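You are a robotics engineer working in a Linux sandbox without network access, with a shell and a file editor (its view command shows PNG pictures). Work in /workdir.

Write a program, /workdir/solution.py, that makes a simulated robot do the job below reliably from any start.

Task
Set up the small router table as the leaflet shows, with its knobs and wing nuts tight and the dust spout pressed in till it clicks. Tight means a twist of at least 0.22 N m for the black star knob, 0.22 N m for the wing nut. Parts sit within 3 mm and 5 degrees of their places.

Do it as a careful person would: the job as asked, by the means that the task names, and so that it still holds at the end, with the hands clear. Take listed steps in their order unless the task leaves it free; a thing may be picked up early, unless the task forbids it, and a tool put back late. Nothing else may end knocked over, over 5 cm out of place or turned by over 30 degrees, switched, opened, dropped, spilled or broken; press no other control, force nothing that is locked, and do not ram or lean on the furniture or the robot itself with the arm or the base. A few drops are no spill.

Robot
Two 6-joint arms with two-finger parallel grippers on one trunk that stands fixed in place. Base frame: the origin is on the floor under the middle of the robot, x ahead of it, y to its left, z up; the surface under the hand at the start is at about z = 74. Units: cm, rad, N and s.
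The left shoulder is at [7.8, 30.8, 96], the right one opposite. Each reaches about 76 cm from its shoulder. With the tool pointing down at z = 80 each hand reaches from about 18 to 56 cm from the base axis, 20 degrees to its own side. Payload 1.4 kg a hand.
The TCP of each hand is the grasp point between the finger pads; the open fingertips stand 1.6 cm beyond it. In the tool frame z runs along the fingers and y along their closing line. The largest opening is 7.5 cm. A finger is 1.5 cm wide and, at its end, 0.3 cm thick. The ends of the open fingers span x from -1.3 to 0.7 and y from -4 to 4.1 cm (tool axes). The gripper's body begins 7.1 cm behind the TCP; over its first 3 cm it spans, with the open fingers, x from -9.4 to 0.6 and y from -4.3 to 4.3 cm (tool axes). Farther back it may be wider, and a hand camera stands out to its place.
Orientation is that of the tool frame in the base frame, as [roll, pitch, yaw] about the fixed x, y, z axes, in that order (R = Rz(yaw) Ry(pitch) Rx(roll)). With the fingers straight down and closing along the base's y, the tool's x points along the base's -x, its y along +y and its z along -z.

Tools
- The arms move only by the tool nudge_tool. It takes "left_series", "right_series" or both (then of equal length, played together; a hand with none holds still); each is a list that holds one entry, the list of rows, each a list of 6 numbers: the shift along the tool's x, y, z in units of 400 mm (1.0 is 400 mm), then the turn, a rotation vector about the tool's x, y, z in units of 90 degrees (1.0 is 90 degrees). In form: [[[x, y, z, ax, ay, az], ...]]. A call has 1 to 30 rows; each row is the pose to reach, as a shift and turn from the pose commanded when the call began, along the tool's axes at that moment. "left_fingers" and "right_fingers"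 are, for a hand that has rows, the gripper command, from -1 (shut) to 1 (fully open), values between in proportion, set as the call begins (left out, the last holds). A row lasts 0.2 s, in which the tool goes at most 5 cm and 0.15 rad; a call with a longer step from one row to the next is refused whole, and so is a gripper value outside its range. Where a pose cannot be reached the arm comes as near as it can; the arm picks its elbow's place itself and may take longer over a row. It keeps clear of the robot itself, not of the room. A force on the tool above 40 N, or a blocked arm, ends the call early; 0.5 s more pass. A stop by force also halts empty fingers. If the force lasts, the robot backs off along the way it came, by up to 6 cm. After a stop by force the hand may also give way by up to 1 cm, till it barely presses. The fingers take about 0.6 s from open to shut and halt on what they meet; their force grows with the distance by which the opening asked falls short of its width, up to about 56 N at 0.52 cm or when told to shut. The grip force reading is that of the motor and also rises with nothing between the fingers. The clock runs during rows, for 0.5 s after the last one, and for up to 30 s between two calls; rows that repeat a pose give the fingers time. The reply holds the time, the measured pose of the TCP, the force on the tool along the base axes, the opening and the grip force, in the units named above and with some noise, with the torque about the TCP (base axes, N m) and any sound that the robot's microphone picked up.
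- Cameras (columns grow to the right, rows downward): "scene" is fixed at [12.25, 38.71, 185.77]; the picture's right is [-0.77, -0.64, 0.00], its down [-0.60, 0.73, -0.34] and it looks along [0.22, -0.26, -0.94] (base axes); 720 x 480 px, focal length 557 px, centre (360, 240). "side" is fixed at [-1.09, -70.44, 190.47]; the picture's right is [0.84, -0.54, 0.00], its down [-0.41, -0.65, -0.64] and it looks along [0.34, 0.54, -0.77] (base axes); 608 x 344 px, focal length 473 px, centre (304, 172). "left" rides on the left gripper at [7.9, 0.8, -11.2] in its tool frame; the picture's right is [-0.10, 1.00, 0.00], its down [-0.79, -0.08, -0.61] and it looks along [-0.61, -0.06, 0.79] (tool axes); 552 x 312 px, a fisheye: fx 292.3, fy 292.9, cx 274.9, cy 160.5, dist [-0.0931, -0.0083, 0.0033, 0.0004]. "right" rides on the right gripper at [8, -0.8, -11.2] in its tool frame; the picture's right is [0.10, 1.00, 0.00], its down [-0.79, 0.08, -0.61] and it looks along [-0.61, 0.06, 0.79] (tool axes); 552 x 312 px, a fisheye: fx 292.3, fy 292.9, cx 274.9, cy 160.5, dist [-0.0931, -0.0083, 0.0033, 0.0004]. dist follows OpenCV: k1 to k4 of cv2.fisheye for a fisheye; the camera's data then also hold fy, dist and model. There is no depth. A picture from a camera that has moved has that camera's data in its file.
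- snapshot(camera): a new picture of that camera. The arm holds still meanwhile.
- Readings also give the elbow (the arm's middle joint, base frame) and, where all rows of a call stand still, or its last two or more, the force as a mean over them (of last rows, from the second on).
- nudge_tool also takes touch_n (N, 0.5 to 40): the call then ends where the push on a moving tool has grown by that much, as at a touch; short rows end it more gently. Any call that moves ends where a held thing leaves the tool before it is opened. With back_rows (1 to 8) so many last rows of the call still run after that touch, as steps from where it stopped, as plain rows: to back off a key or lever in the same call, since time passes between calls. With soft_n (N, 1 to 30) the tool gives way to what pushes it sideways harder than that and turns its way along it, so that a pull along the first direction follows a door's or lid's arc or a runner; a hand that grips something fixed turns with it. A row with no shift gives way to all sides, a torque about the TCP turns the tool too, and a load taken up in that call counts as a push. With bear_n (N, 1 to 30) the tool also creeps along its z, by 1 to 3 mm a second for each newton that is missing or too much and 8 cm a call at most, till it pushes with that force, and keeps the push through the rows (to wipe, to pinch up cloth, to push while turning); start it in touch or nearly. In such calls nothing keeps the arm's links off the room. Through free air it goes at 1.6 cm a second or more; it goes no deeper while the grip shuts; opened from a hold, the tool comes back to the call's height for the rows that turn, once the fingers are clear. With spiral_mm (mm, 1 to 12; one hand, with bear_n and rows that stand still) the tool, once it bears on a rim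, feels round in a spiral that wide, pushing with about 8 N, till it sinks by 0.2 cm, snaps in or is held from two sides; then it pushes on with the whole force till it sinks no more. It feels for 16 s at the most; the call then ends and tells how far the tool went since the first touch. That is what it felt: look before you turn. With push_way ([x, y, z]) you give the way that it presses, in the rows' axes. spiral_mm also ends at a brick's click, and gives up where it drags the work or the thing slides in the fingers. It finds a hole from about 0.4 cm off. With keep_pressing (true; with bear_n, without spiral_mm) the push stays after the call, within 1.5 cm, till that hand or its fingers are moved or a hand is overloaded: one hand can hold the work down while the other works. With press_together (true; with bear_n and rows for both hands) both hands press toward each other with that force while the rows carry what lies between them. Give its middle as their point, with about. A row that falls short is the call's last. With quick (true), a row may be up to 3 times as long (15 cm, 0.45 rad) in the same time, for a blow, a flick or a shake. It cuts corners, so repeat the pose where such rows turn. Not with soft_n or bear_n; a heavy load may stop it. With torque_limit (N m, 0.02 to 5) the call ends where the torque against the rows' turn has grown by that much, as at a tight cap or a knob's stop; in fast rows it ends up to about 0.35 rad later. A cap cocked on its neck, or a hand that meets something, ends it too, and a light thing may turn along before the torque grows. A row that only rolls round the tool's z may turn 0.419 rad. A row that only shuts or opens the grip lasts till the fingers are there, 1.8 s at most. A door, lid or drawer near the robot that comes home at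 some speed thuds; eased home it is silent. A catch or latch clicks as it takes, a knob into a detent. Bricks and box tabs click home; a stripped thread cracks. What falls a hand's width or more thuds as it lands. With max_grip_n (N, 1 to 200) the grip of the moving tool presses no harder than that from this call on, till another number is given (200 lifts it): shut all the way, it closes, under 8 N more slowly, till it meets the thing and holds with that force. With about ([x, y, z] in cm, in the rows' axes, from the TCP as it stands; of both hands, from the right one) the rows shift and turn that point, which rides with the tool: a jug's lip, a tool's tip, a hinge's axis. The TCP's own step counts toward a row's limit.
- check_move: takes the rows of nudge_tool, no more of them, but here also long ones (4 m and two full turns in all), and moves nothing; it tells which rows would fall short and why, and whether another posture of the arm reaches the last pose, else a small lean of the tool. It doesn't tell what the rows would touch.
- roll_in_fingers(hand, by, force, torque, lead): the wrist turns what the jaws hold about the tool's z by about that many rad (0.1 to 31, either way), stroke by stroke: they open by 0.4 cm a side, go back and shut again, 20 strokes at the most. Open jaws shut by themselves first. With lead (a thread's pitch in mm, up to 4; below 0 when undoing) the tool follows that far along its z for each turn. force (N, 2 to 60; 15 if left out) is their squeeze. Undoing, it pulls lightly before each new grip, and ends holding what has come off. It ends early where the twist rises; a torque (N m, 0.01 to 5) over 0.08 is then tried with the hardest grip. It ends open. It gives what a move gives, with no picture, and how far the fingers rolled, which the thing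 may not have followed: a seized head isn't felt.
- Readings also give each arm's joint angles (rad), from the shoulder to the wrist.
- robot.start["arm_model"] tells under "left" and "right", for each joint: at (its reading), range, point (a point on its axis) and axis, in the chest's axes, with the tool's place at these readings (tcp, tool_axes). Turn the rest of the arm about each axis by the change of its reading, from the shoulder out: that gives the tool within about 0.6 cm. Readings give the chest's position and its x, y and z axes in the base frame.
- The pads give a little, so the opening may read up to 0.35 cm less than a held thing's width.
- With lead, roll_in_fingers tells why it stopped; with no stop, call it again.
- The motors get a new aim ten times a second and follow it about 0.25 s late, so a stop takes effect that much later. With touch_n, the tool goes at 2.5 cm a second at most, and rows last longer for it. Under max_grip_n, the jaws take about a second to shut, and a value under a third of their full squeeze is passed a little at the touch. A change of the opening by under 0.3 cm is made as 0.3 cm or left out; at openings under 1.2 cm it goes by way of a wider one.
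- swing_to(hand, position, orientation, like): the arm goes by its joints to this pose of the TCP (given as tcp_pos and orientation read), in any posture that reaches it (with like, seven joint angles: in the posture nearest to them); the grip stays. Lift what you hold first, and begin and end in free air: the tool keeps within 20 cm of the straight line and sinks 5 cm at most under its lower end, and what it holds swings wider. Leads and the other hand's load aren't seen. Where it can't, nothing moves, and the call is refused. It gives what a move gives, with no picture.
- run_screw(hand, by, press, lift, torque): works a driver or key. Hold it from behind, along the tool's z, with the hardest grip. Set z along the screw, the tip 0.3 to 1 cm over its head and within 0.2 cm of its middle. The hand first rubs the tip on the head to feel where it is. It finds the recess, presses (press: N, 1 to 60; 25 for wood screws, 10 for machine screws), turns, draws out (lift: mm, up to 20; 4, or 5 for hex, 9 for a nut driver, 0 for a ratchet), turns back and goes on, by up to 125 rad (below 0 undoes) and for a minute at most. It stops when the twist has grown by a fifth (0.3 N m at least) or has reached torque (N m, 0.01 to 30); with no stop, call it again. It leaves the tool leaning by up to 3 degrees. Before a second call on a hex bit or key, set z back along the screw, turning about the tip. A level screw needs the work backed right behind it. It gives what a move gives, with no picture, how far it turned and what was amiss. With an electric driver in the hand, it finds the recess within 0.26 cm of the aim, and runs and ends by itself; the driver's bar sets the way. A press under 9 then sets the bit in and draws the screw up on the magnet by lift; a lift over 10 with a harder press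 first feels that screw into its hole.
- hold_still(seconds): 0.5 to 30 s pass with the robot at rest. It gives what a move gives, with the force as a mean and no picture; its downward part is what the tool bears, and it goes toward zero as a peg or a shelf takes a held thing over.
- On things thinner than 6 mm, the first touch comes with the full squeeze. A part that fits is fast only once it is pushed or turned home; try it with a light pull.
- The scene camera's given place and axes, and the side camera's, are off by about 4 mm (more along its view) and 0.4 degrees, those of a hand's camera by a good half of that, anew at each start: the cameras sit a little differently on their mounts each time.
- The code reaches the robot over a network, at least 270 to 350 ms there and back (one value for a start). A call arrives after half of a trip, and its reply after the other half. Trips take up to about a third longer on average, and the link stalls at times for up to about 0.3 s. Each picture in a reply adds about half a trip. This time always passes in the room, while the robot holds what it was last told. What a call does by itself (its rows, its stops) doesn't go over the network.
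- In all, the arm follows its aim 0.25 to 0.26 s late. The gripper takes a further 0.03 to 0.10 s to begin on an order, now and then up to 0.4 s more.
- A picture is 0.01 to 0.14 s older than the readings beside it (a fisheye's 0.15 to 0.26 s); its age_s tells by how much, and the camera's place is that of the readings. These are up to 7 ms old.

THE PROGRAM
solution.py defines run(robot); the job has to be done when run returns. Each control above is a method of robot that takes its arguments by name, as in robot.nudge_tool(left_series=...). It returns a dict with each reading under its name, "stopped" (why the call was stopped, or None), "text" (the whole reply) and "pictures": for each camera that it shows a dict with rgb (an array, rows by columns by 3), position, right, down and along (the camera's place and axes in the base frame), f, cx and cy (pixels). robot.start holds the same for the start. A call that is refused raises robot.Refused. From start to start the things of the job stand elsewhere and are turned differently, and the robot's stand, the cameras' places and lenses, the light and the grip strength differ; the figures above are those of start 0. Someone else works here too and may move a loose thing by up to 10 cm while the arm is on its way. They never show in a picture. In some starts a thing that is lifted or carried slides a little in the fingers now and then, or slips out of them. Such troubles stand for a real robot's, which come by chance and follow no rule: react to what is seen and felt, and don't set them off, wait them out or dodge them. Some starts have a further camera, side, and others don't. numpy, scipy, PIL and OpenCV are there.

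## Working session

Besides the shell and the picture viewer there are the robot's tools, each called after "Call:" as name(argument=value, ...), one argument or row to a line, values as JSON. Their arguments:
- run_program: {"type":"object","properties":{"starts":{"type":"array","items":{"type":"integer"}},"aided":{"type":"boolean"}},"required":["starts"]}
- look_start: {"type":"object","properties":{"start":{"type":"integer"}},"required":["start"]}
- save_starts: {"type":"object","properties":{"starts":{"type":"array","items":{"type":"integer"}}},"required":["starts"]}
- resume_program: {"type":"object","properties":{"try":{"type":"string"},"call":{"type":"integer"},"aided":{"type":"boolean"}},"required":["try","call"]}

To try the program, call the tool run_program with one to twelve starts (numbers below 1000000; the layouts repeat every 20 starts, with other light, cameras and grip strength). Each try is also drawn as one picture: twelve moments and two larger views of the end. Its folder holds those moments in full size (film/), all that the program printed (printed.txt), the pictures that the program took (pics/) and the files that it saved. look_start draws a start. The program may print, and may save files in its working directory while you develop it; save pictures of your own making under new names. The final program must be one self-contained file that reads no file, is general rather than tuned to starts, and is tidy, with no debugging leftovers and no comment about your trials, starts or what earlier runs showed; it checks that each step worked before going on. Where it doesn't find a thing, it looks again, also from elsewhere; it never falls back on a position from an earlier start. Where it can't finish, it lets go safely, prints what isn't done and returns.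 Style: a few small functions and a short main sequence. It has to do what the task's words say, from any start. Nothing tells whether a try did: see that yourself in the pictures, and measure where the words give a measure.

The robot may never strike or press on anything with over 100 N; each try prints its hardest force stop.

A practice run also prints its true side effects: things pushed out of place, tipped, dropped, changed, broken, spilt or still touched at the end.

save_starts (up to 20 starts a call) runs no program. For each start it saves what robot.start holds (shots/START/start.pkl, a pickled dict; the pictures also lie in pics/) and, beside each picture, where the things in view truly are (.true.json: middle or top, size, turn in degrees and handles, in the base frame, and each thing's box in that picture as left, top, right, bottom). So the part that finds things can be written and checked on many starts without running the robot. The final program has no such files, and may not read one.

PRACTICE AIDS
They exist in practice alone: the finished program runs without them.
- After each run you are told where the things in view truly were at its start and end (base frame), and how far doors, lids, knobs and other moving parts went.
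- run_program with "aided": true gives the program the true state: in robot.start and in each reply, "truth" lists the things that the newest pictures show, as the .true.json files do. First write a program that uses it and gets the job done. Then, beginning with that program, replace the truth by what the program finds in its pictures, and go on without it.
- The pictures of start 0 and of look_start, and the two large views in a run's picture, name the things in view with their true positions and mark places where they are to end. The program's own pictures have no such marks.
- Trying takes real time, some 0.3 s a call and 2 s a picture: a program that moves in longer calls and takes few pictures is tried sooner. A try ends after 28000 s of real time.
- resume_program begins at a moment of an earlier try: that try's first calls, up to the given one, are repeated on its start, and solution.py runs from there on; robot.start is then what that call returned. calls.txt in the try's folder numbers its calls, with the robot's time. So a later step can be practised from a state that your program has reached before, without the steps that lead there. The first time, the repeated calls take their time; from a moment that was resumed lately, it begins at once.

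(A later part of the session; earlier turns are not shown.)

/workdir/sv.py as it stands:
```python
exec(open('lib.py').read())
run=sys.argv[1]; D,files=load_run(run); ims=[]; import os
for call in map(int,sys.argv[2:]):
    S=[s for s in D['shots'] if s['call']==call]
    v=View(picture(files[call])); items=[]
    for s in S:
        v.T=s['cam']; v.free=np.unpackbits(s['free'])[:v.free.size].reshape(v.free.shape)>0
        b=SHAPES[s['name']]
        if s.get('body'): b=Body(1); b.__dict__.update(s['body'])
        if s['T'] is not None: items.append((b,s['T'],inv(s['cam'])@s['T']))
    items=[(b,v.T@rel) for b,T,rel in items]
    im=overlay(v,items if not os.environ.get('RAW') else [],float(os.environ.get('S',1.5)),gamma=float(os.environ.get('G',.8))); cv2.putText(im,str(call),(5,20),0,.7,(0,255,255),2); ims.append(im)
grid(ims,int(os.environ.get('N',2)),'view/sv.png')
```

```bash
cd /workdir && grep -v "route\|follow" runs/025_start18/log.txt | sed -n '/^\[131 406\] plan/,/^\[158/p' | cut -c1-220 | grep -v "learn\|table left" | head -40; echo; grep -v "route\|follow" runs/025_start10/log.txt | sed -n '/^\[60 169\] STATE/,/^\[216/p' | cut -c1-220 | grep -v "learn\|noted [^s]" | head -90
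```

```text
[131 406] plan spout [36.96 47.24] 212 cost 1.5 left first 0.0 to goal 0.0 lean 10.0 10.0
[134 421] part spout share 0.61 moved [ 1.11  0.19 -0.26  0.01  0.28 -1.99] truth [-7.15  8.54 -0.19] tilt 0.3/0 yaw -1.7/90.0
[136 423] part spout share 0.64 moved [ 0.05  1.7   1.28  0.21 -0.18 -1.27] truth [-7.1  10.04  1.28] tilt 0.4/0 yaw -3.0/90.0
[138 427] grip spout 3.28 F [1.2, -1.1, 3.2] M [-0.07, 0.02, 0.07] w 3.28 lag [ 11.  21.  12. -16. -17.  10.]
[140 429] held spout share 0.68 moved [-0.87  0.07 -0.16  0.05 -3.32 -0.01] truth [-6.89  8.31 -0.64] tilt 3.7/0 yaw -3.3/90.0 w 3.28
[140 429] STATE held
[144 442] held spout share 0.51 moved [ 0.53 -0.01  0.22 -0.03  1.35 -0.  ] truth [-4.95  7.92 -0.35] tilt 1.2/3 yaw -162.9/-70.0 w 3.28
[146 444] held spout share 0.44 moved [ 0.45 -0.02  0.31 -0.09  1.6   0.02] truth [-5.5   8.88 -1.08] tilt 1.5/2 yaw -163.6/-71.0 w 3.28
[150 450] peck spout 0 [ 0.46  0.1   4.95  1.52 -3.76 -2.81] F [-0.3, -0.7, 1.6] M [0.12, 0.06, 0.03] w 3.28 lag [  1.  26.   9. -15.  18.  14.] TRUE [0.53 0.2  5.  ] tilt 0 yaw 92.0
[151 452] press 0 [ 0.37  0.3   0.94  0.51 -2.1  -1.17] F [-0.1, -0.4, 3.8] M [0.03, 0.03, -0.04] w 3.28 lag [ -0.  27.  17. -26.  17. -18.]
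[152 454] press 5 [ 0.24 -0.26  0.43  1.75 -2.9  -1.5 ] F [0.1, 0.9, 8.4] M [-0.03, -0.02, 0.0] w 3.28 lag [  1.  50.  30. -28.   4. -16.]
[153 455] press 10 [ 0.14 -0.35  0.01 -0.52  0.72  0.37] F [-2.9, 0.0, 12.3] M [-0.03, -0.08, 0.02] w 3.28 lag [  7.  69.  29. -10.  23.   1.]
[154 457] press 15 [ 0.44  0.27 -0.16  0.21 -1.92  2.36] F [1.4, -0.2, 17.2] M [-0.02, -0.03, -0.01] w 3.28 lag [ -0.  62.  59. -36.   9.   1.]
[155 458] press 20 [ 0.89 -0.43 -0.51  1.43 -2.12 -1.32] F [-1.2, -0.4, 16.1] M [-0.06, -0.15, 0.03] w 3.28 lag [ 1. 82. 57.  6. 14. 16.]
[156 460] EXTRA {'heard': 'snap'}
[156 460] press 25 [-1.46  0.04 -3.   -2.94 -0.03 -0.55] F [6.0, -0.5, 20.3] M [0.01, 0.36, 0.06] w 3.28 lag [ 5. 79. 73. 12. 31. -1.]
[157 461] press 30 [-2.29 -0.78 -6.35  3.87 21.79 -2.04] F [-5.5, -0.4, 27.6] M [0.05, -0.86, -0.08] w 3.28 lag [  2. 138.  75. -11.   2. -16.]
[158 463] press 35 [-2.9   0.15 -4.46 -1.75  9.29  0.41] F [2.5, -0.4, 29.2] M [-0.04, 0.33, 0.04] w 3.28 lag [  5. 118. 105. -51.  19.  -0.]

[60 169] STATE 1
[60 169] haul [ 3.5  -7.68  1.4 ] [-5.91  1.04  0.  ] cost 1.5 far [0. 0. 0. 0. 0. 0. 0. 0. 0. 0. 0.] yaw -5.0 edge 3.1 []
[62 177] table left share 0.83 sd [0.1  0.15 0.17 1.68 1.61 1.18]
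[64 181] stud 0.52
[65 185] hauled [  3.84  -4.51  -0.59 -19.39 -19.72  -6.63] F [10.8, -0.4, -0.3] M [-0.05, 0.47, 0.09] w 0.53 lag [ -3. -15.  41. 171.   4. -31.]
[70 196] table left share 0.28 sd [0.31 0.19 0.43 3.51 5.1  2.96]
[70 196] TROUBLE the table is not where it should be
[78 210] table seen scene 0.51287156 [ 0.29 -0.87 -0.    0.    0.   -0.12]
[78 210]    noted spout [72.75 59.98 75.91] 0.56 [0.68 0.76] [-3.48  3.82  0.12] tilt 94.5/94 yaw -155.3/25.0
[79 210] table seen side 0.49387056 [ 0.    0.04  0.    0.    0.   -0.  ]
[79 210] examine spout [72.75 59.98 75.91]
[82 229]    noted spout [72.9  60.25 76.01] 0.46 [0.69 0.53] [-2.02  6.53  1.1 ] tilt 93.7/94 yaw -154.2/25.0
[82 229] plan spout NONE [72.9  60.25 76.01] take [inf inf] goal 0.18586997363678634 153
[82 229] plan spout NONE [72.9  60.25 76.01] take [inf inf] goal 0.18586997363678634 153
[82 229] plan spout NONE [72.9  60.25 76.01] take [inf inf] goal 0.18586997363678634 207
[82 229] plan spout NONE [72.9  60.25 76.01] take [inf inf] goal 0.18586997363678634 207
[82 229] drag spout left [-6.47 -2.68  0.  ] cost 1.3 roll lean side [-0.6   1.08  0.  ] [ 0.48  1.42  0.63 -0.02  0.07 -0.63]
[84 247] part spout share 0.72 moved [-2.89 -1.83  1.78 -0.25  0.53  0.44] truth [-5.01  4.88  2.62] tilt 94.3/94 yaw -153.8/25.0
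[86 252] pressed [ 0.34 -0.53 -0.35  0.03 -2.11 -1.3 ] F [-6.1, -2.4, 4.3] M [0.03, 0.07, 0.01] w 0.0 lag [-6. 58. -7. 37. -4. -8.]
[88 259] examine spout [66.63 57.79 75.92]
[90 264]    noted spout [69.91 61.83 75.97] 0.53 [0.72 0.63] [-3.93  9.34  0.69] tilt 93.9/94 yaw -77.2/-175.0
[90 264] plan spout NONE [69.91 61.83 75.97] take [inf inf] goal 0.1858723075264862 153
[90 264] plan spout NONE [69.91 61.83 75.97] take [inf inf] goal 0.1858723075264862 153
[90 264] plan spout NONE [69.91 61.83 75.97] take [inf inf] goal 0.1858723075264862 207
[90 264] plan spout NONE [69.91 61.83 75.97] take [inf inf] goal 0.1858723075264862 207
[90 264] drag spout left [-6.47 -2.68  0.  ] cost 1.1 roll lean side [0.6  0.99 0.  ] [ 0.43  1.36  0.68  0.08 -0.    0.53]
[93 288] part spout share 0.52 moved [ 0.26 -2.09  0.39  0.22 -0.06  0.82] truth [-4.03  7.16  1.17] tilt 93.7/94 yaw -74.7/-175.0
[95 293] pressed [ 0.09  1.71 -0.15  4.12 -1.25  4.45] F [-4.7, -2.4, 3.7] M [0.02, 0.02, -0.06] w 0.0 lag [ -1.  51.   2.  28.   6. -23.]
[97 300] examine spout [63.55 58.94 75.95]
[100 309]    noted spout [67.48 61.41 76.02] 0.58 [0.74 0.7 ] [-2.21 10.12  1.24] tilt 93.7/94 yaw -81.4/-169.0
[100 309] plan spout NONE [67.48 61.41 76.02] take [inf inf] goal 0.18587304309229036 153
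[100 309] plan spout NONE [67.48 61.41 76.02] take [inf inf] goal 0.18587304309229036 153
[100 309] plan spout NONE [67.48 61.41 76.02] take [inf inf] goal 0.18587304309229036 207
[100 309] plan spout NONE [67.48 61.41 76.02] take [inf inf] goal 0.18587304309229036 207
[100 309] drag spout left [-6.47 -2.68  0.  ] cost 0.8 roll lean side [-1.2   0.81  0.  ] [ 0.57  1.31  0.72  0.28  0.09 -1.19]
[102 327] part spout share 0.59 moved [-2.57 -4.46  0.01 -0.04  0.03 -0.34] truth [-4.63  5.68  1.23] tilt 93.7/94 yaw -82.3/-169.0
[104 331] pressed [-0.2   1.54 -0.9  -1.57 -3.02  1.65] F [-5.1, -2.0, 5.4] M [-0.05, 0.02, -0.04] w 0.0 lag [ -9.  51.  15.  25. -12.   9.]
[106 338] examine spout [60.81 58.35 75.95]
[108 344]    noted spout [65.61 60.93 75.94] 0.56 [0.73 0.67] [-3.91  8.27  0.4 ] tilt 93.8/94 yaw -83.5/-161.0
[108 344] plan spout [65.61 60.93] 153 cost 9.0 left first 2.9 to [38.83  0.83] 0.1 lean 31.0 9.0
[111 359] part spout share 0.64 moved [-1.6  -1.54  0.67 -0.36  0.09 -0.49] truth [-5.3   6.74  0.9 ] tilt 94.1/94 yaw -85.8/-161.0
[113 361] part spout share 0.55 moved [ 0.71  0.29  1.34  0.19  0.07 -0.1 ] truth [-4.3   6.84  1.76] tilt 93.9/94 yaw -86.8/-161.0
[115 366] grip spout 3.34 F [-3.7, -1.7, 1.6] M [-0.04, -0.03, 0.01] w 3.34 lag [ -7.  45. -41.  33.   2.  14.]
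[117 368] held spout share 0.45 moved [ 1.22 -0.41  0.42  0.02  0.58 -0.09] truth [-3.55  7.48  2.23] tilt 93.7/94 yaw -94.8/-161.0 w 3.34
[120 382] held spout share 0.51 moved [ 0.27  0.13 -0.31  0.01  0.79 -0.06] truth [-3.19  2.83  1.15] tilt 93.6/94 yaw -38.7/-41.0 w 3.3
[124 390] examine spout [37.05 -0.96 75.91]
[129 410]    noted spout [36.61 -1.12 75.84] 0.55 [0.74 0.64] [-8.86 -0.15 -0.59] tilt 94.3/94 yaw 45.5/-40.0
[129 410] plan spout [36.61 -1.12] 159 cost 4.5 left first 0.7 to [37.  51.5] 0.7 lean 38.0 57.0
[134 438] part spout share 0.72 moved [ 3.73  4.59  0.92 -0.33 -0.09 -0.25] truth [-5.21  4.5   0.41] tilt 94.1/94 yaw 41.1/-40.0
[136 440] part spout share 0.7 moved [ 1.61  1.07  1.45  0.11 -0.22  0.27] truth [-3.49  5.52  1.68] tilt 94.4/94 yaw 40.6/-40.0
[138 444] grip spout 3.28 F [-1.3, 0.2, 1.3] M [-0.02, 0.03, 0.09] w 3.28 lag [  5.  24.  14. -22. -19.  14.]
[140 446] held spout share 0.77 moved [-0.74 -0.41  0.26  0.02 -1.94 -0.04] truth [-4.49  3.82  2.41] tilt 92.5/94 yaw 41.2/-41.0 w 3.28
[143 458] held spout share 0.82 moved [-0.11  0.06  0.34 -0.07  0.7   0.09] truth [-7.02  6.34 -0.01] tilt 0.8/2 yaw -0.0/45.0 w 3.28
[147 466] examine spout [37.12 51.6  76.6 ]
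[150 475]    noted spout [37.13 51.54 76.55] 0.37 [0.67 0.63] [-5.74  4.39 -0.54] tilt 179.8/0 yaw 178.9/46.0
[150 475] plan spout [37.13 51.54] 159 cost 7.3 left first 0.8 to [38.51 -3.61] 0.4 lean 41.0 45.0
[152 486] part spout share 0.61 moved [-0.49  1.36  0.71  0.22  0.54  0.32] truth [-6.48  5.85  0.17] tilt 179.4/0 yaw 179.2/46.0
[154 488] part spout share 0.5 moved [ 1.06 -1.19  0.24  0.03 -0.28  1.28] truth [-5.27  4.66  0.24] tilt 179.5/0 yaw -179.5/46.0
[156 493] grip spout 3.76 F [-1.0, 1.0, 4.0] M [0.03, 0.1, 0.01] w 3.76 lag [ -6.  21.  11. -16. -20. -12.]
[158 495] held spout share 0.68 moved [-0.22 -0.34 -0.77  0.01  2.14  0.01] truth [-4.54  6.03  0.54] tilt 178.3/0 yaw -179.7/45.0 w 3.76
[161 509] held spout share 0.59 moved [-0.29 -0.05  0.22  0.09  0.74  0.08] truth [-3.2   2.87 -0.65] tilt 95.6/86 yaw 12.6/-158.0 w 3.76
[165 517] examine spout [39.53 -5.98 75.91]
[170 539]    noted spout [38.84 -5.94 75.79] 0.58 [0.77 0.66] [-9.57 -0.36 -1.11] tilt 94.7/94 yaw -66.9/-156.0
[170 539] plan spout [38.84 -5.94] 172 cost 4.6 right first 0.6 to [42.   1.5] 0.8 lean 33.0 62.0
[172 552] part spout share 0.63 moved [ 2.53 -3.48  3.05  0.05  0.12 -0.06] truth [-7.03 -3.83  1.99] tilt 94.6/94 yaw -68.2/-156.0
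[174 554] part spout share 0.75 moved [ 1.47 -0.57  0.92 -0.05 -0.02 -0.14] truth [-5.95 -4.56  1.02] tilt 94.6/94 yaw -69.0/-156.0
[176 558] grip spout 3.28 F [-1.8, -0.6, 2.7] M [0.04, 0.07, -0.02] w 3.28 lag [ -9.  26.  13. -24.  19.  -9.]
[178 560] held spout share 0.74 moved [-0.27 -0.17  0.44  0.05 -0.58 -0.12] truth [-5.44 -2.37 -0.26] tilt 93.8/94 yaw -66.7/-155.0 w 3.28
[181 571] held spout share 0.71 moved [ 2.31  0.18 -0.82 -0.03  0.66  0.1 ] truth [ 0.59  5.21 -1.47] tilt 1.1/3 yaw 29.8/105.0 w 3.25
[185 578] examine spout [41.94  1.6  76.6 ]
[190 601]    noted spout [42.35  1.32 76.67] 0.58 [0.8  0.61] [-3.46  3.23  0.66] tilt 0.2/0 yaw 10.2/87.0
[190 601] plan spout [42.35  1.32] 159 cost 1.7 left first 0.0 to goal 0.2 lean 11.0 10.0
[192 613] part spout share 0.4 moved [-1.25 -0.97 -4.25 -0.07  0.09 -0.34] truth [-4.67  2.29 -3.58] tilt 0.3/0 yaw 9.8/87.0
[194 615] part spout share 0.71 moved [-0.28 -0.07  0.33  0.18 -0.06 -0.71] truth [-2.91  3.43  0.33] tilt 0.2/0 yaw 9.1/87.0
[196 620] grip spout 3.28 F [-1.0, 1.7, 4.3] M [-0.01, 0.08, 0.05] w 3.28 lag [ -9.  23.  20. -21. -16.  13.]
[198 622] held spout share 0.77 moved [-0.67 -0.19 -0.21 -0.01 -2.54 -0.01] truth [-1.09  5.38  1.18] tilt 2.7/0 yaw 9.0/86.0 w 3.28
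[198 622] STATE held
[201 631] table left share 0.76 sd [0.09 0.18 0.19 2.05 1.37 1.34]
[201 631] held spout share 0.62 moved [ 0.32 -0.15  0.34 -0.11  1.22  0.03] truth [-3.09  7.17 -0.01] tilt 0.9/2 yaw 54.5/132.0 w 3.28
[203 633] table left share 0.78 sd [0.1  0.19 0.19 1.94 1.39 1.38]
[203 633] held spout share 0.63 moved [ 1.89  0.01  0.01  0.05  4.86 -0.01] truth [-3.41  6.09 -1.36] tilt 5.1/2 yaw 54.5/132.0 w 3.28
[207 640] peck spout 0 [ 1.13  0.74  5.15  4.94 -5.88  1.14] F [-0.3, -0.1, 1.5] M [0.06, 0.01, -0.01] w 3.28 lag [  7.  29.   8. -12.  21.   2.] TRUE [ 1.7  -0.51  5.  ] tilt 3 yaw 77.0
[208 642] press 0 [ 0.87 -0.76  1.78  3.12 -0.76 -2.78] F [1.2, 0.7, 5.2] M [0.05, 0.09, 0.01] w 3.28 lag [  2.  25.  28. -33.  19.  16.]
[209 643] press 5 [ 0.55  0.58  1.43  3.03 -4.87  0.47] F [4.8, -0.6, 5.6] M [0.09, 0.08, 0.02] w 3.28 lag [  6.  -7.  30. -22.  19.   1.]
[210 645] press 10 [ 1.09 -0.6  -0.83  2.86 -4.84 -1.57] F [-4.0, 0.1, 11.3] M [0.09, -0.01, 0.02] w 3.28 lag [ 2. 81. 25.  6. 18.  1.]
[211 646] press 15 [ 0.01  1.09 -0.42  5.07  2.12  0.73] F [-3.3, -0.8, 9.0] M [0.09, -0.04, 0.03] w 3.28 lag [ 6. 69. 30. 21. 19. 17.]
[212 648] press 20 [  0.51   0.62  -0.95   2.62 -10.35  -3.54] F [3.0, 0.1, 16.8] M [0.12, 0.09, -0.03] w 3.28 lag [ 0. 75. 59. -4. 17. -3.]
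[213 650] press 25 [-0.74  0.7  -3.89  5.34 11.19 -2.07] F [-1.7, 0.2, 24.3] M [0.18, -0.14, -0.06] w 3.28 lag [  1. 146.  65.  19.  18. -17.]
[214 651] press 30 [-1.83  1.14 -4.2   5.22  3.54 -0.74] F [3.3, -0.4, 25.2] M [0.23, 0.1, -0.03] w 3.28 lag [  0. 118.  92.  -9.  18. -17.]
[215 653] EXTRA {'stopped': 'stopped in row 4 (left hand): the arm was blocked; the commanded pose is now the measured one', 'stops so far': 1, 'stopped in row 4 (left hand)': 'the arm was blocked; the commanded pose is 
```

```bash
cd /workdir && grep -v "route\|follow" runs/025_start10/log.txt | sed -n '/^\[215 653\] STOP/,$p' | cut -c1-260 | grep -v "learn\|noted [^s]\|EXTRA {'stops" | head -40; grep -n "follow" runs/025_start10/log.txt | sed -n '/\[215/,/\[219/p' | cut -c1-200; sed -n '208,216p' runs/025_start10/calls.txt
```

```text
[215 653] STOP {'stopped': 'stopped in row 4 (left hand): the arm was blocked; the commanded pose is now the measured one', 'stopped in row 4 (left hand)': 'the arm was blocked; the commanded pose is now the measured one'} F [-0.8, 0.4, 7.3] M [0.03, -0.02, -0
[216 654] TROUBLE the left arm was stopped
[221 671] held spout share 0.55 moved [-1.29 -0.02  0.03  0.02 -3.28  0.  ] truth [-5.01  7.38  0.02] tilt 3.2/3 yaw -75.1/2.0 w 3.28
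[233 694] table seen scene 0.5108629 [-0.11 -0.16  0.    0.    0.    0.  ]
[234 694] table seen side 0.49353427 [-0.1  -0.12  0.    0.    0.   -0.  ]
[234 694]    noted spout [47.15 53.5  76.56] 0.27 [0.3  0.85] [-4.54  2.02 -0.36] tilt 0.4/0 yaw 0.1/2.0
[234 694] examine spout [47.15 53.5  76.56]
[236 711]    noted spout [47.17 53.72 76.69] 0.59 [0.71 0.76] [-4.32  4.18  0.86] tilt 0.4/0 yaw -0.4/2.0
[236 711] plan spout [47.17 53.72] 154 cost 1.7 left first 0.0 to goal 0.2 lean 10.0 10.0
[238 721] part spout share 0.82 moved [-0.17  1.03 -1.14  0.27  0.14 -3.93] truth [-4.42  5.08 -0.28] tilt 0.1/0 yaw -4.3/2.0
[240 723] part spout share 0.79 moved [-0.48  1.7  -0.07  0.13  0.02 -2.94] truth [-4.76  6.59 -0.07] tilt 0.1/0 yaw -7.3/2.0
[242 728] grip spout 3.34 F [1.1, -1.9, 5.2] M [0.01, 0.0, 0.01] w 3.34 lag [  8.  28.  14. -17. -15.  18.]
[244 730] held spout share 0.58 moved [-0.42 -0.35  0.21 -0.11  0.13  0.06] truth [-3.63  4.59 -0.01] tilt 0.2/0 yaw -7.4/2.0 w 3.34
[244 730] STATE held
[247 739] table left share 0.76 sd [0.08 0.18 0.2  1.61 1.49 1.4 ]
[247 739] held spout share 0.6 moved [-0.3  -0.05  0.55  0.01 -0.09 -0.02] truth [-2.77  3.54  0.28] tilt 0.2/0 yaw -50.7/-42.0 w 3.34
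[249 741] table left share 0.77 sd [0.08 0.18 0.19 1.62 1.46 1.4 ]
[249 741] held spout share 0.59 moved [ 0.25  0.03 -0.14  0.05  0.23 -0.01] truth [-2.91  3.28 -0.98] tilt 1.0/1 yaw -50.5/-42.0 w 3.34
[253 746] peck spout 0 [  3.18   0.31  12.41  -1.6  -11.85   0.1 ] F [4.8, 0.3, 7.4] M [0.03, 0.0, 0.06] w 3.34 lag [ -8.  -1.  34. -34. -17.  15.] TRUE [ 3.7  -0.51 12.  ] tilt 0 yaw 8.0
[256 750] peck spout 1 [-1.55  0.45 11.65  0.42  6.13  0.79] F [3.1, 1.2, 11.9] M [0.07, 0.25, -0.03] w 3.34 lag [ -7.  29.  35. -51.  16. -16.] TRUE [-1.3  -0.51 12.  ] tilt 1 yaw 8.0
[259 755] peck spout 2 [0.42 0.22 4.68 0.87 0.32 1.76] F [-1.1, 0.4, 0.9] M [-0.06, 0.06, -0.02] w 3.34 lag [ -6.  24.  15. -20. -15. -14.] TRUE [ 1.7  -1.51  4.  ] tilt 1 yaw 9.0
[260 757] press 0 [ 0.42  0.71  1.71  1.57  1.85 -1.09] F [2.9, -0.1, 3.4] M [0.0, 0.06, 0.09] w 3.34 lag [ -1.  -7.  29. -35.   1.  14.]
[261 759] press 5 [ 0.58  0.64  1.74  2.1  -7.1   1.02] F [3.9, 0.0, 4.3] M [0.05, 0.03, -0.02] w 3.34 lag [ -0.  -4.  27. -17.  10. -15.]
[262 760] press 10 [ 0.22  0.84 -0.13  3.   -0.24  3.11] F [-4.4, 0.2, 10.0] M [0.07, -0.08, 0.01] w 3.34 lag [-0. 80. 12. 28.  2.  3.]
[263 762] press 15 [ 0.47  0.39 -0.52  0.99 -1.03  0.73] F [3.0, -0.2, 16.7] M [0.12, 0.07, 0.05] w 3.34 lag [ -0.  72.  64. -12.  -6.  18.]
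[264 763] press 20 [-0.1   1.29 -1.56  2.71  1.88  3.77] F [0.3, -0.3, 18.8] M [0.13, -0.04, 0.0] w 3.34 lag [ -1.  97.  79.  12. -13.   4.]
[265 765] EXTRA {'heard': 'snap', 'stops so far': 1}
[265 765] press 25 [-0.61  0.51 -2.34  2.78  3.8   1.32] F [1.7, 0.3, 19.1] M [0.01, -0.12, 0.05] w 3.34 lag [ -6.  89.  75.  16. -22.  20.]
[266 766] press 30 [-0.47  1.26 -3.02  4.77  3.73  2.11] F [-0.9, 0.4, 19.5] M [0.04, -0.2, 0.1] w 3.34 lag [ -0. 115.  71.  21. -29.  21.]
[267 768] press 35 [-3.26  1.91 -5.43  6.14 15.56  2.18] F [-0.6, 0.1, 22.8] M [0.11, -0.24, 0.07] w 3.34 lag [ -1. 138.  84.  46. -37.  21.]
[267 768] TROUBLE the spout does not go home
[267 768] HALT troubles
[267 768] END real 943 cpu 117
208 641.8 s nudge_tool
209 643.3 s nudge_tool
210 644.8 s nudge_tool
211 646.3 s nudge_tool
212 647.8 s nudge_tool
213 649.5 s nudge_tool
214 651.2 s nudge_tool
215 653.1 s nudge_tool
216 654.1 s swing_to
```

```bash
cd /workdir && S=1.3 python3 sv.py 025_start10 70 150 201 203
```

```text
(no output)
```

View /workdir/view/sv.png

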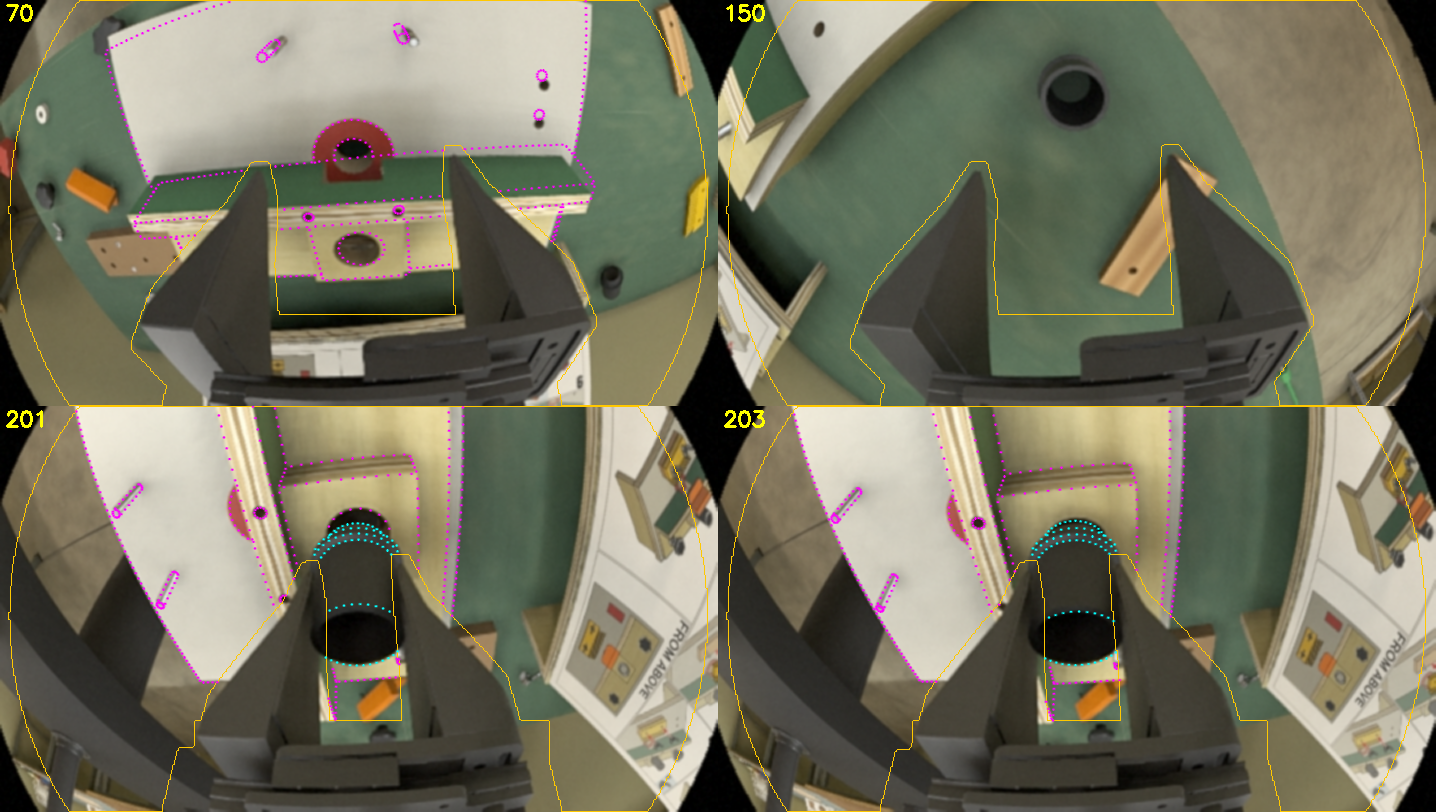

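```bash
cd /workdir && grep -v "route\|follow" runs/025_start0/log.txt | sed -n '/^\[106 236\] STATE/,/^\[240/p' | cut -c1-210 | grep -v "learn\|noted [^n]\|table left\|EXTRA" | head -70; grep screw runs/025_start0/log.txt | tail -22 | cut -c1-170
```

```text
[106 236] STATE 2
[106 236] examine nut [ 31.02 -14.57  74.62]
[111 256]    noted nut [ 30.56 -14.65  74.64] 0.63 [0.77 0.73] [ 0.68 -2.36 -0.61] tilt 90.1/90 yaw 145.8/149.0
[111 256] plan nut [ 30.56 -14.65] 338 cost 5.8 left first 0.0 to [37.   45.58] 0.0 lean 13.0 13.0
[117 282] part nut share 0.6 moved [ 1.36 -1.54  1.08 -0.27  0.3   0.48] truth [ 1.96 -3.86  0.39] tilt 90.5/90 yaw 146.3/149.0
[119 284] part nut share 0.55 moved [ 0.56  1.24  1.56 -0.03  0.38  3.61] truth [ 1.42 -2.76  0.63] tilt 90.7/90 yaw 149.9/149.0
[121 288] grip nut 3.46 F [-0.1, 2.0, 4.4] M [-0.02, -0.03, -0.03] w 3.46 lag [ -4.  34.   5. -13.  18. -13.]
[123 290] held nut share 0.39 moved [-0.19  0.58 -0.07  0.01 -2.47  0.01] truth [ 3.66 -3.48 -1.08] tilt 93.1/90 yaw 150.0/149.0 w 3.46
[126 302] held nut share 0.41 moved [-0.11 -0.19 -0.   -0.01  1.36 -0.  ] truth [ 5.12 -1.95 -0.81] tilt 88.4/87 yaw -112.5/-114.0 w 3.46
[130 309] examine nut [35.97 46.08 74.62]
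[132 315]    noted nut [35.7  46.35 74.6 ] 0.55 [0.71 0.69] [ 2.91  0.59 -0.95] tilt 90.1/90 yaw -109.8/-114.0
[132 315] plan nut [35.7  46.35] 338 cost 4.3 left first 0.6 to [36. 46.] 0.7 lean 54.0 36.0
[134 324] part nut share 0.49 moved [ 7.49 -4.91  2.58 -0.    0.16 -6.09] truth [10.86 -3.24  1.65] tilt 89.9/90 yaw -116.0/-114.0
[136 326] part nut share 0.44 moved [-4.62 -0.09  1.3   0.19  0.34  1.43] truth [14.3  -6.68  0.59] tilt 89.5/90 yaw -114.5/-114.0
[138 330] STOP {'stopped': 'stopped in row 2 (left hand): the held thing left the tool; the commanded pose is now the measured one', 'stopped in row 2 (left hand)': 'the held thing left the tool; the commanded 
[140 332] grip nut 0.0 F [-0.1, -0.7, -0.8] M [0.01, 0.0, 0.0] w 0.0 lag [-1.  0. -1.  4.  2.  1.]
[142 336] TROUBLE the fingers missed the nut
[151 352] table seen scene 0.68575567 [-0.07 -0.06 -0.    0.    0.   -0.  ]
[151 352]    noted nut [ 37.94 -19.4   74.62] 0.54 [0.65 0.76] [ 5.48 -2.13 -0.82] tilt 89.9/90 yaw 58.8/59.0
[151 352]    noted nut [34.82 46.64 74.62] 0.53 [0.64 0.74] [ 3.09 -3.51  0.18] tilt 90.0/114 yaw -118.2/-115.0
[152 352] table seen side 0.6671437 [-0.05 -0.02  0.    0.    0.   -0.  ]
[152 352] examine nut [34.82 46.64 74.62]
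[154 368]    noted nut [34.67 46.77 74.62] 0.57 [0.78 0.62] [ 1.59 -2.27  0.2 ] tilt 90.0/114 yaw -117.7/-115.0
[154 368] plan nut [34.67 46.77] 338 cost 4.3 left first 0.7 to [36. 46.] 0.5 lean 38.0 52.0
[157 379] part nut share 0.62 moved [ 1.88 -0.33 -3.51 -0.1   0.09 -0.06] truth [ 3.48 -2.59 -3.3 ] tilt 90.0/114 yaw -117.8/-115.0
[159 381] part nut share 0.62 moved [-1.05 -1.23 -0.54 -0.03  0.04 -1.35] truth [ 2.01 -3.7  -0.34] tilt 90.0/114 yaw -119.1/-115.0
[161 385] grip nut 0.0 F [-1.7, -1.7, 2.5] M [0.0, 0.1, 0.04] w 0.0 lag [ -7.  23. -17. -13.  18. -13.]
[163 389] TROUBLE the fingers missed the nut
[171 402] table seen scene 0.6813092 [-0.07 -0.06 -0.    0.    0.   -0.  ]
[171 402]    noted nut [ 37.93 -19.42  74.62] 0.55 [0.66 0.77] [ 5.42 -2.26 -0.8 ] tilt 89.9/90 yaw 59.5/59.0
[171 402]    noted nut [35.25 45.9  74.63] 0.49 [0.55 0.84] [ 3.32 -2.99  0.25] tilt 90.0/114 yaw -91.6/-92.0
[172 402] table seen side 0.6692935 [-0.05 -0.03  0.    0.    0.   -0.  ]
[172 402] examine nut [35.25 45.9  74.63]
[174 418]    noted nut [35.12 45.99 74.62] 0.52 [0.7  0.64] [ 2.03 -2.1   0.19] tilt 90.0/114 yaw -92.8/-92.0
[174 418] plan nut [35.12 45.99] 338 cost 5.8 left first 0.0 to [ 31.42 -15.  ] 0.0 lean 8.0 7.0
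[176 425] part nut share 0.52 moved [-1.75  1.54  3.22 -0.17 -0.45  2.74] truth [ 0.27 -1.09  3.32] tilt 90.5/114 yaw -90.0/-92.0
[178 427] part nut share 0.42 moved [-0.81  1.08  1.53  0.06  0.14  1.04] truth [ 1.56 -0.71  1.66] tilt 90.3/114 yaw -89.0/-92.0
[180 432] grip nut 3.48 F [-3.7, -1.1, 2.2] M [-0.04, 0.04, -0.01] w 3.48 lag [ -7.  25. -21. -19. -20. -17.]
[182 433] held nut share 0.37 moved [-1.22  0.39 -0.18 -0.01  0.29 -0.  ] truth [ 3.87 -0.68 -0.63] tilt 89.7/111 yaw -88.9/-93.0 w 3.49
[185 444] held nut share 0.41 moved [-1.36 -0.13 -0.13 -0.04 -0.26  0.04] truth [ 5.76 -3.05  0.61] tilt 89.7/110 yaw -157.5/-161.0 w 3.49
[189 452] examine nut [ 31.   -14.03  74.62]
[194 472]    noted nut [ 37.44 -19.79  74.64] 0.59 [0.71 0.75] [ 0.56 -5.99 -0.59] tilt 90.0/90 yaw 60.0/59.0
[194 472]    noted nut [ 30.32 -14.27  74.61] 0.43 [0.69 0.47] [-1.88 -4.51  0.1 ] tilt 90.0/114 yaw -165.2/-161.0
[194 472] plan nut [ 30.32 -14.27] 338 cost 4.3 right first 0.7 to [ 31. -14.] 0.5 lean 38.0 52.0
[196 479] part nut share 0.7 moved [ 2.85 -3.57  1.55  0.04  0.15  0.72] truth [ 0.83 -8.12  1.67] tilt 89.9/114 yaw -164.5/-161.0
[198 481] part nut share 0.36 moved [-5.37  0.2  -1.91  0.3   0.15 -7.6 ] truth [-3.16 -7.65 -1.63] tilt 89.6/114 yaw -172.1/-161.0
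[200 486] grip nut 3.48 F [-0.9, -2.1, 2.6] M [0.04, -0.06, 0.08] w 3.48 lag [ -6.  26. -11.  15. -17.  12.]
[202 488] held nut share 0.28 moved [ 0.95 -1.19  0.09 -0.02  0.12  0.03] truth [ 1.65 -5.89  0.69] tilt 89.2/105 yaw -172.2/-159.0 w 3.48
[205 499] held nut share 0.26 moved [ 1.59  0.89  0.08  0.   -0.92  0.  ] truth [0.73 2.76 0.75] tilt 0.8/23 yaw 157.2/167.0 w 3.48
[209 507] examine nut [ 31.19 -14.02  75.08]
[211 514]    noted nut [ 37.38 -19.81  74.6 ] 0.64 [0.77 0.76] [-0.03 -6.12 -1.02] tilt 90.0/90 yaw 61.5/59.0
[211 514]    noted nut [ 30.74 -15.32  75.09] 0.5 [0.67 0.64] [-0.62 -4.23  0.06] tilt 0.4/0 yaw 155.5/155.0
[211 514] plan nut [ 30.74 -15.32] 338 cost 1.6 left first 0.0 to goal 0.1 lean 10.0 10.0
[216 538] part nut share 0.44 moved [ 3.83  3.27 -0.09  0.01 -0.04  0.98] truth [ 3.2  -0.97 -0.03] tilt 0.4/0 yaw 156.5/155.0
[218 540] part nut share 0.36 moved [ 0.08 -0.62 -3.34  0.07  0.22 -1.87] truth [ 3.33 -1.58 -3.34] tilt 0.3/0 yaw 154.6/155.0
[220 544] grip nut 3.49 F [0.6, 1.4, 2.8] M [0.04, 0.03, 0.05] w 3.49 lag [ -6.  28.   4. -17.  21.  13.]
[222 546] held nut share 0.39 moved [-1.73  0.21 -0.19 -0.05 -0.9   0.06] truth [ 5.08 -0.69 -0.09] tilt 0.7/0 yaw 154.3/155.0 w 3.49
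[222 546] STATE held
[226 558] held nut share 0.41 moved [-0.06 -0.17  0.04  0.12  0.42 -0.06] truth [ 2.76 -1.38 -0.62] tilt 0.6/1 yaw -86.7/-86.0 w 3.49
[228 560] held nut share 0.37 moved [ 0.51  0.12 -0.01 -0.05  1.55  0.06] truth [ 2.32 -0.95 -1.1 ] tilt 1.3/1 yaw -86.7/-86.0 w 3.49
[232 566] peck nut 0 [ 0.27  0.08  5.57  0.18  0.41 -2.89] F [-0.3, 0.4, 7.5] M [-0.09, 0.06, 0.05] w 3.49 lag [ -0.  29.  27. -40. -17.  -3.] TRUE [ 0.86 -1.03  5.  ] tilt 0 yaw 0.0
[234 571] pull 0.5934176705179652 0.6483892877729573 F [-1.7, 3.1, -12.7] M [-0.23, 0.09, 0.08] w 3.49 lag [ -7. -40. -44.  48.   1.  19.]
[236 576] screw 1.44 6.82 [ 0.9   1.98 -0.64  6.32 -2.77 12.96] F [-1.8, 2.1, -1.1] M [0.16, 0.2, 0.11] w 3.49 lag [ -8.  25. -23.  28.  23.  27.]
[241 594] screw 1.42 6.42 [ 0.69  1.37  0.35  6.25 -1.13 14.26] F [-3.1, 2.9, 0.6] M [-0.05, 0.01, 0.09] w 3.49 lag [ -7.  24. -18.  22.  22.  29.]
[246 611] screw 1.43 6.02 [ 0.27  0.79  0.03  7.1  -0.65  6.29] F [-4.2, 2.8, -0.2] M [-0.14, -0.27, 0.05] w 3.49 lag [ -5.  23. -17.  21.  22.  23.]
[251 629] screw 1.42 5.62 [ 0.64  0.99  0.34  6.76 -2.74  6.84] F [-3.7, 2.5, 0.0] M [0.01, -0.14, 0.09] w 3.49 lag [ -6.  24. -18.  22.  23.  23.]
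[256 647] screw 1.42 5.22 [ 0.24  1.29  0.04  6.83 -0.35 13.29] F [-1.8, 1.5, 0.2] M [0.25, 0.22, 0.07] w 3.49 lag [ -6.  24. -19.  22.  22.  29.]
[261 665] screw 1.42 4.82 [ 0.06  1.12 -0.37  6.45  2.15  5.09] F [-4.4, 3.4, 0.2] M [-0.11, -0.3, 0.05] w 3.49 lag [ -7.  22. -17.  19.  20.  21.]
[266 683] screw 1.42 4.42 [ 0.66  1.76  0.09 11.77 -5.99  4.73] F [-2.8, 2.0, 1.1] M [0.21, 0.02, 0.06] w 3.49 lag [ -5.  25. -21.  24.  29.  22.]
[271 701] screw 1.42 4.02 [-0.21  0.87  0.25  5.29  0.6   8.65] F [-3.4, 1.9, 0.6] M [0.06, -0.01, 0.08] w 3.49 lag [ -6.  25. -19.  21.  20.  25.]
[236 576] screw 1.44 6.82 [ 0.9   1.98 -0.64  6.32 -2.77 12.96] F [-1.8, 2.1, -1.1] M [0.16, 0.2, 0.11] w 3.49 lag [ -8.  25. -23.  28.  23.  27.]
[241 594] screw 1.42 6.42 [ 0.69  1.37  0.35  6.25 -1.13 14.26] F [-3.1, 2.9, 0.6] M [-0.05, 0.01, 0.09] w 3.49 lag [ -7.  24. -18.  22.  22.  29.]
[246 611] screw 1.43 6.02 [ 0.27  0.79  0.03  7.1  -0.65  6.29] F [-4.2, 2.8, -0.2] M [-0.14, -0.27, 0.05] w 3.49 lag [ -5.  23. -17.  21.  22.  23.]
[251 629] screw 1.42 5.62 [ 0.64  0.99  0.34  6.76 -2.74  6.84] F [-3.7, 2.5, 0.0] M [0.01, -0.14, 0.09] w 3.49 lag [ -6.  24. -18.  22.  23.  23.]
[256 647] screw 1.42 5.22 [ 0.24  1.29  0.04  6.83 -0.35 13.29] F [-1.8, 1.5, 0.2] M [0.25, 0.22, 0.07] w 3.49 lag [ -6.  24. -19.  22.  22.  29.]
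[261 665] screw 1.42 4.82 [ 0.06  1.12 -0.37  6.45  2.15  5.09] F [-4.4, 3.4, 0.2] M [-0.11, -0.3, 0.05] w 3.49 lag [ -7.  22. -17.  19.  20.  21.]
[266 683] screw 1.42 4.42 [ 0.66  1.76  0.09 11.77 -5.99  4.73] F [-2.8, 2.0, 1.1] M [0.21, 0.02, 0.06] w 3.49 lag [ -5.  25. -21.  24.  29.  22.]
[271 701] screw 1.42 4.02 [-0.21  0.87  0.25  5.29  0.6   8.65] F [-3.4, 1.9, 0.6] M [0.06, -0.01, 0.08] w 3.49 lag [ -6.  25. -19.  21.  20.  25.]
[276 718] screw 1.42 3.62 [ 0.25  1.31 -0.34  5.88 -2.14  6.88] F [-1.7, 1.0, -0.4] M [0.32, 0.28, 0.04] w 3.49 lag [ -6.  25. -23.  26.  22.  23.]
[281 736] screw 1.42 3.22 [ 0.19  1.47 -0.37  7.97 -1.24  2.19] F [-3.2, 3.3, 0.4] M [0.06, -0.07, 0.07] w 3.49 lag [ -6.  24. -21.  22.  23.  18.]
[286 753] screw 1.42 2.82 [ 0.31  1.08 -0.75 13.41 -0.05  4.92] F [-3.6, 2.1, -0.4] M [0.07, -0.08, 0.08] w 3.49 lag [ -4.  18. -14.  18.  27.  24.]
[291 767] screw -1.42 2.78 [-1.54 -0.74 -0.59  0.39  9.63 16.54] F [1.7, -1.6, -0.3] M [-0.27, -0.32, 0.23] w 3.49 lag [ -5. -41.  22. -36.  12.  34.]
[292 768] screw -1.12 2.74 [-0.91  0.34 -0.89 -1.54  6.15 23.23] F [3.1, -4.9, 0.5] M [0.45, 0.22, 0.26] w 3.49 lag [ -1. -37.  15. -28.  14.  38.]
[293 770] screw -0.82 2.7 [-1.5  -0.   -0.66 -2.78  6.69 42.92] F [3.1, -3.3, -0.2] M [0.23, 0.0, 0.44] w 3.49 lag [ -7. -35.  14. -30.  16.  58.]
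```

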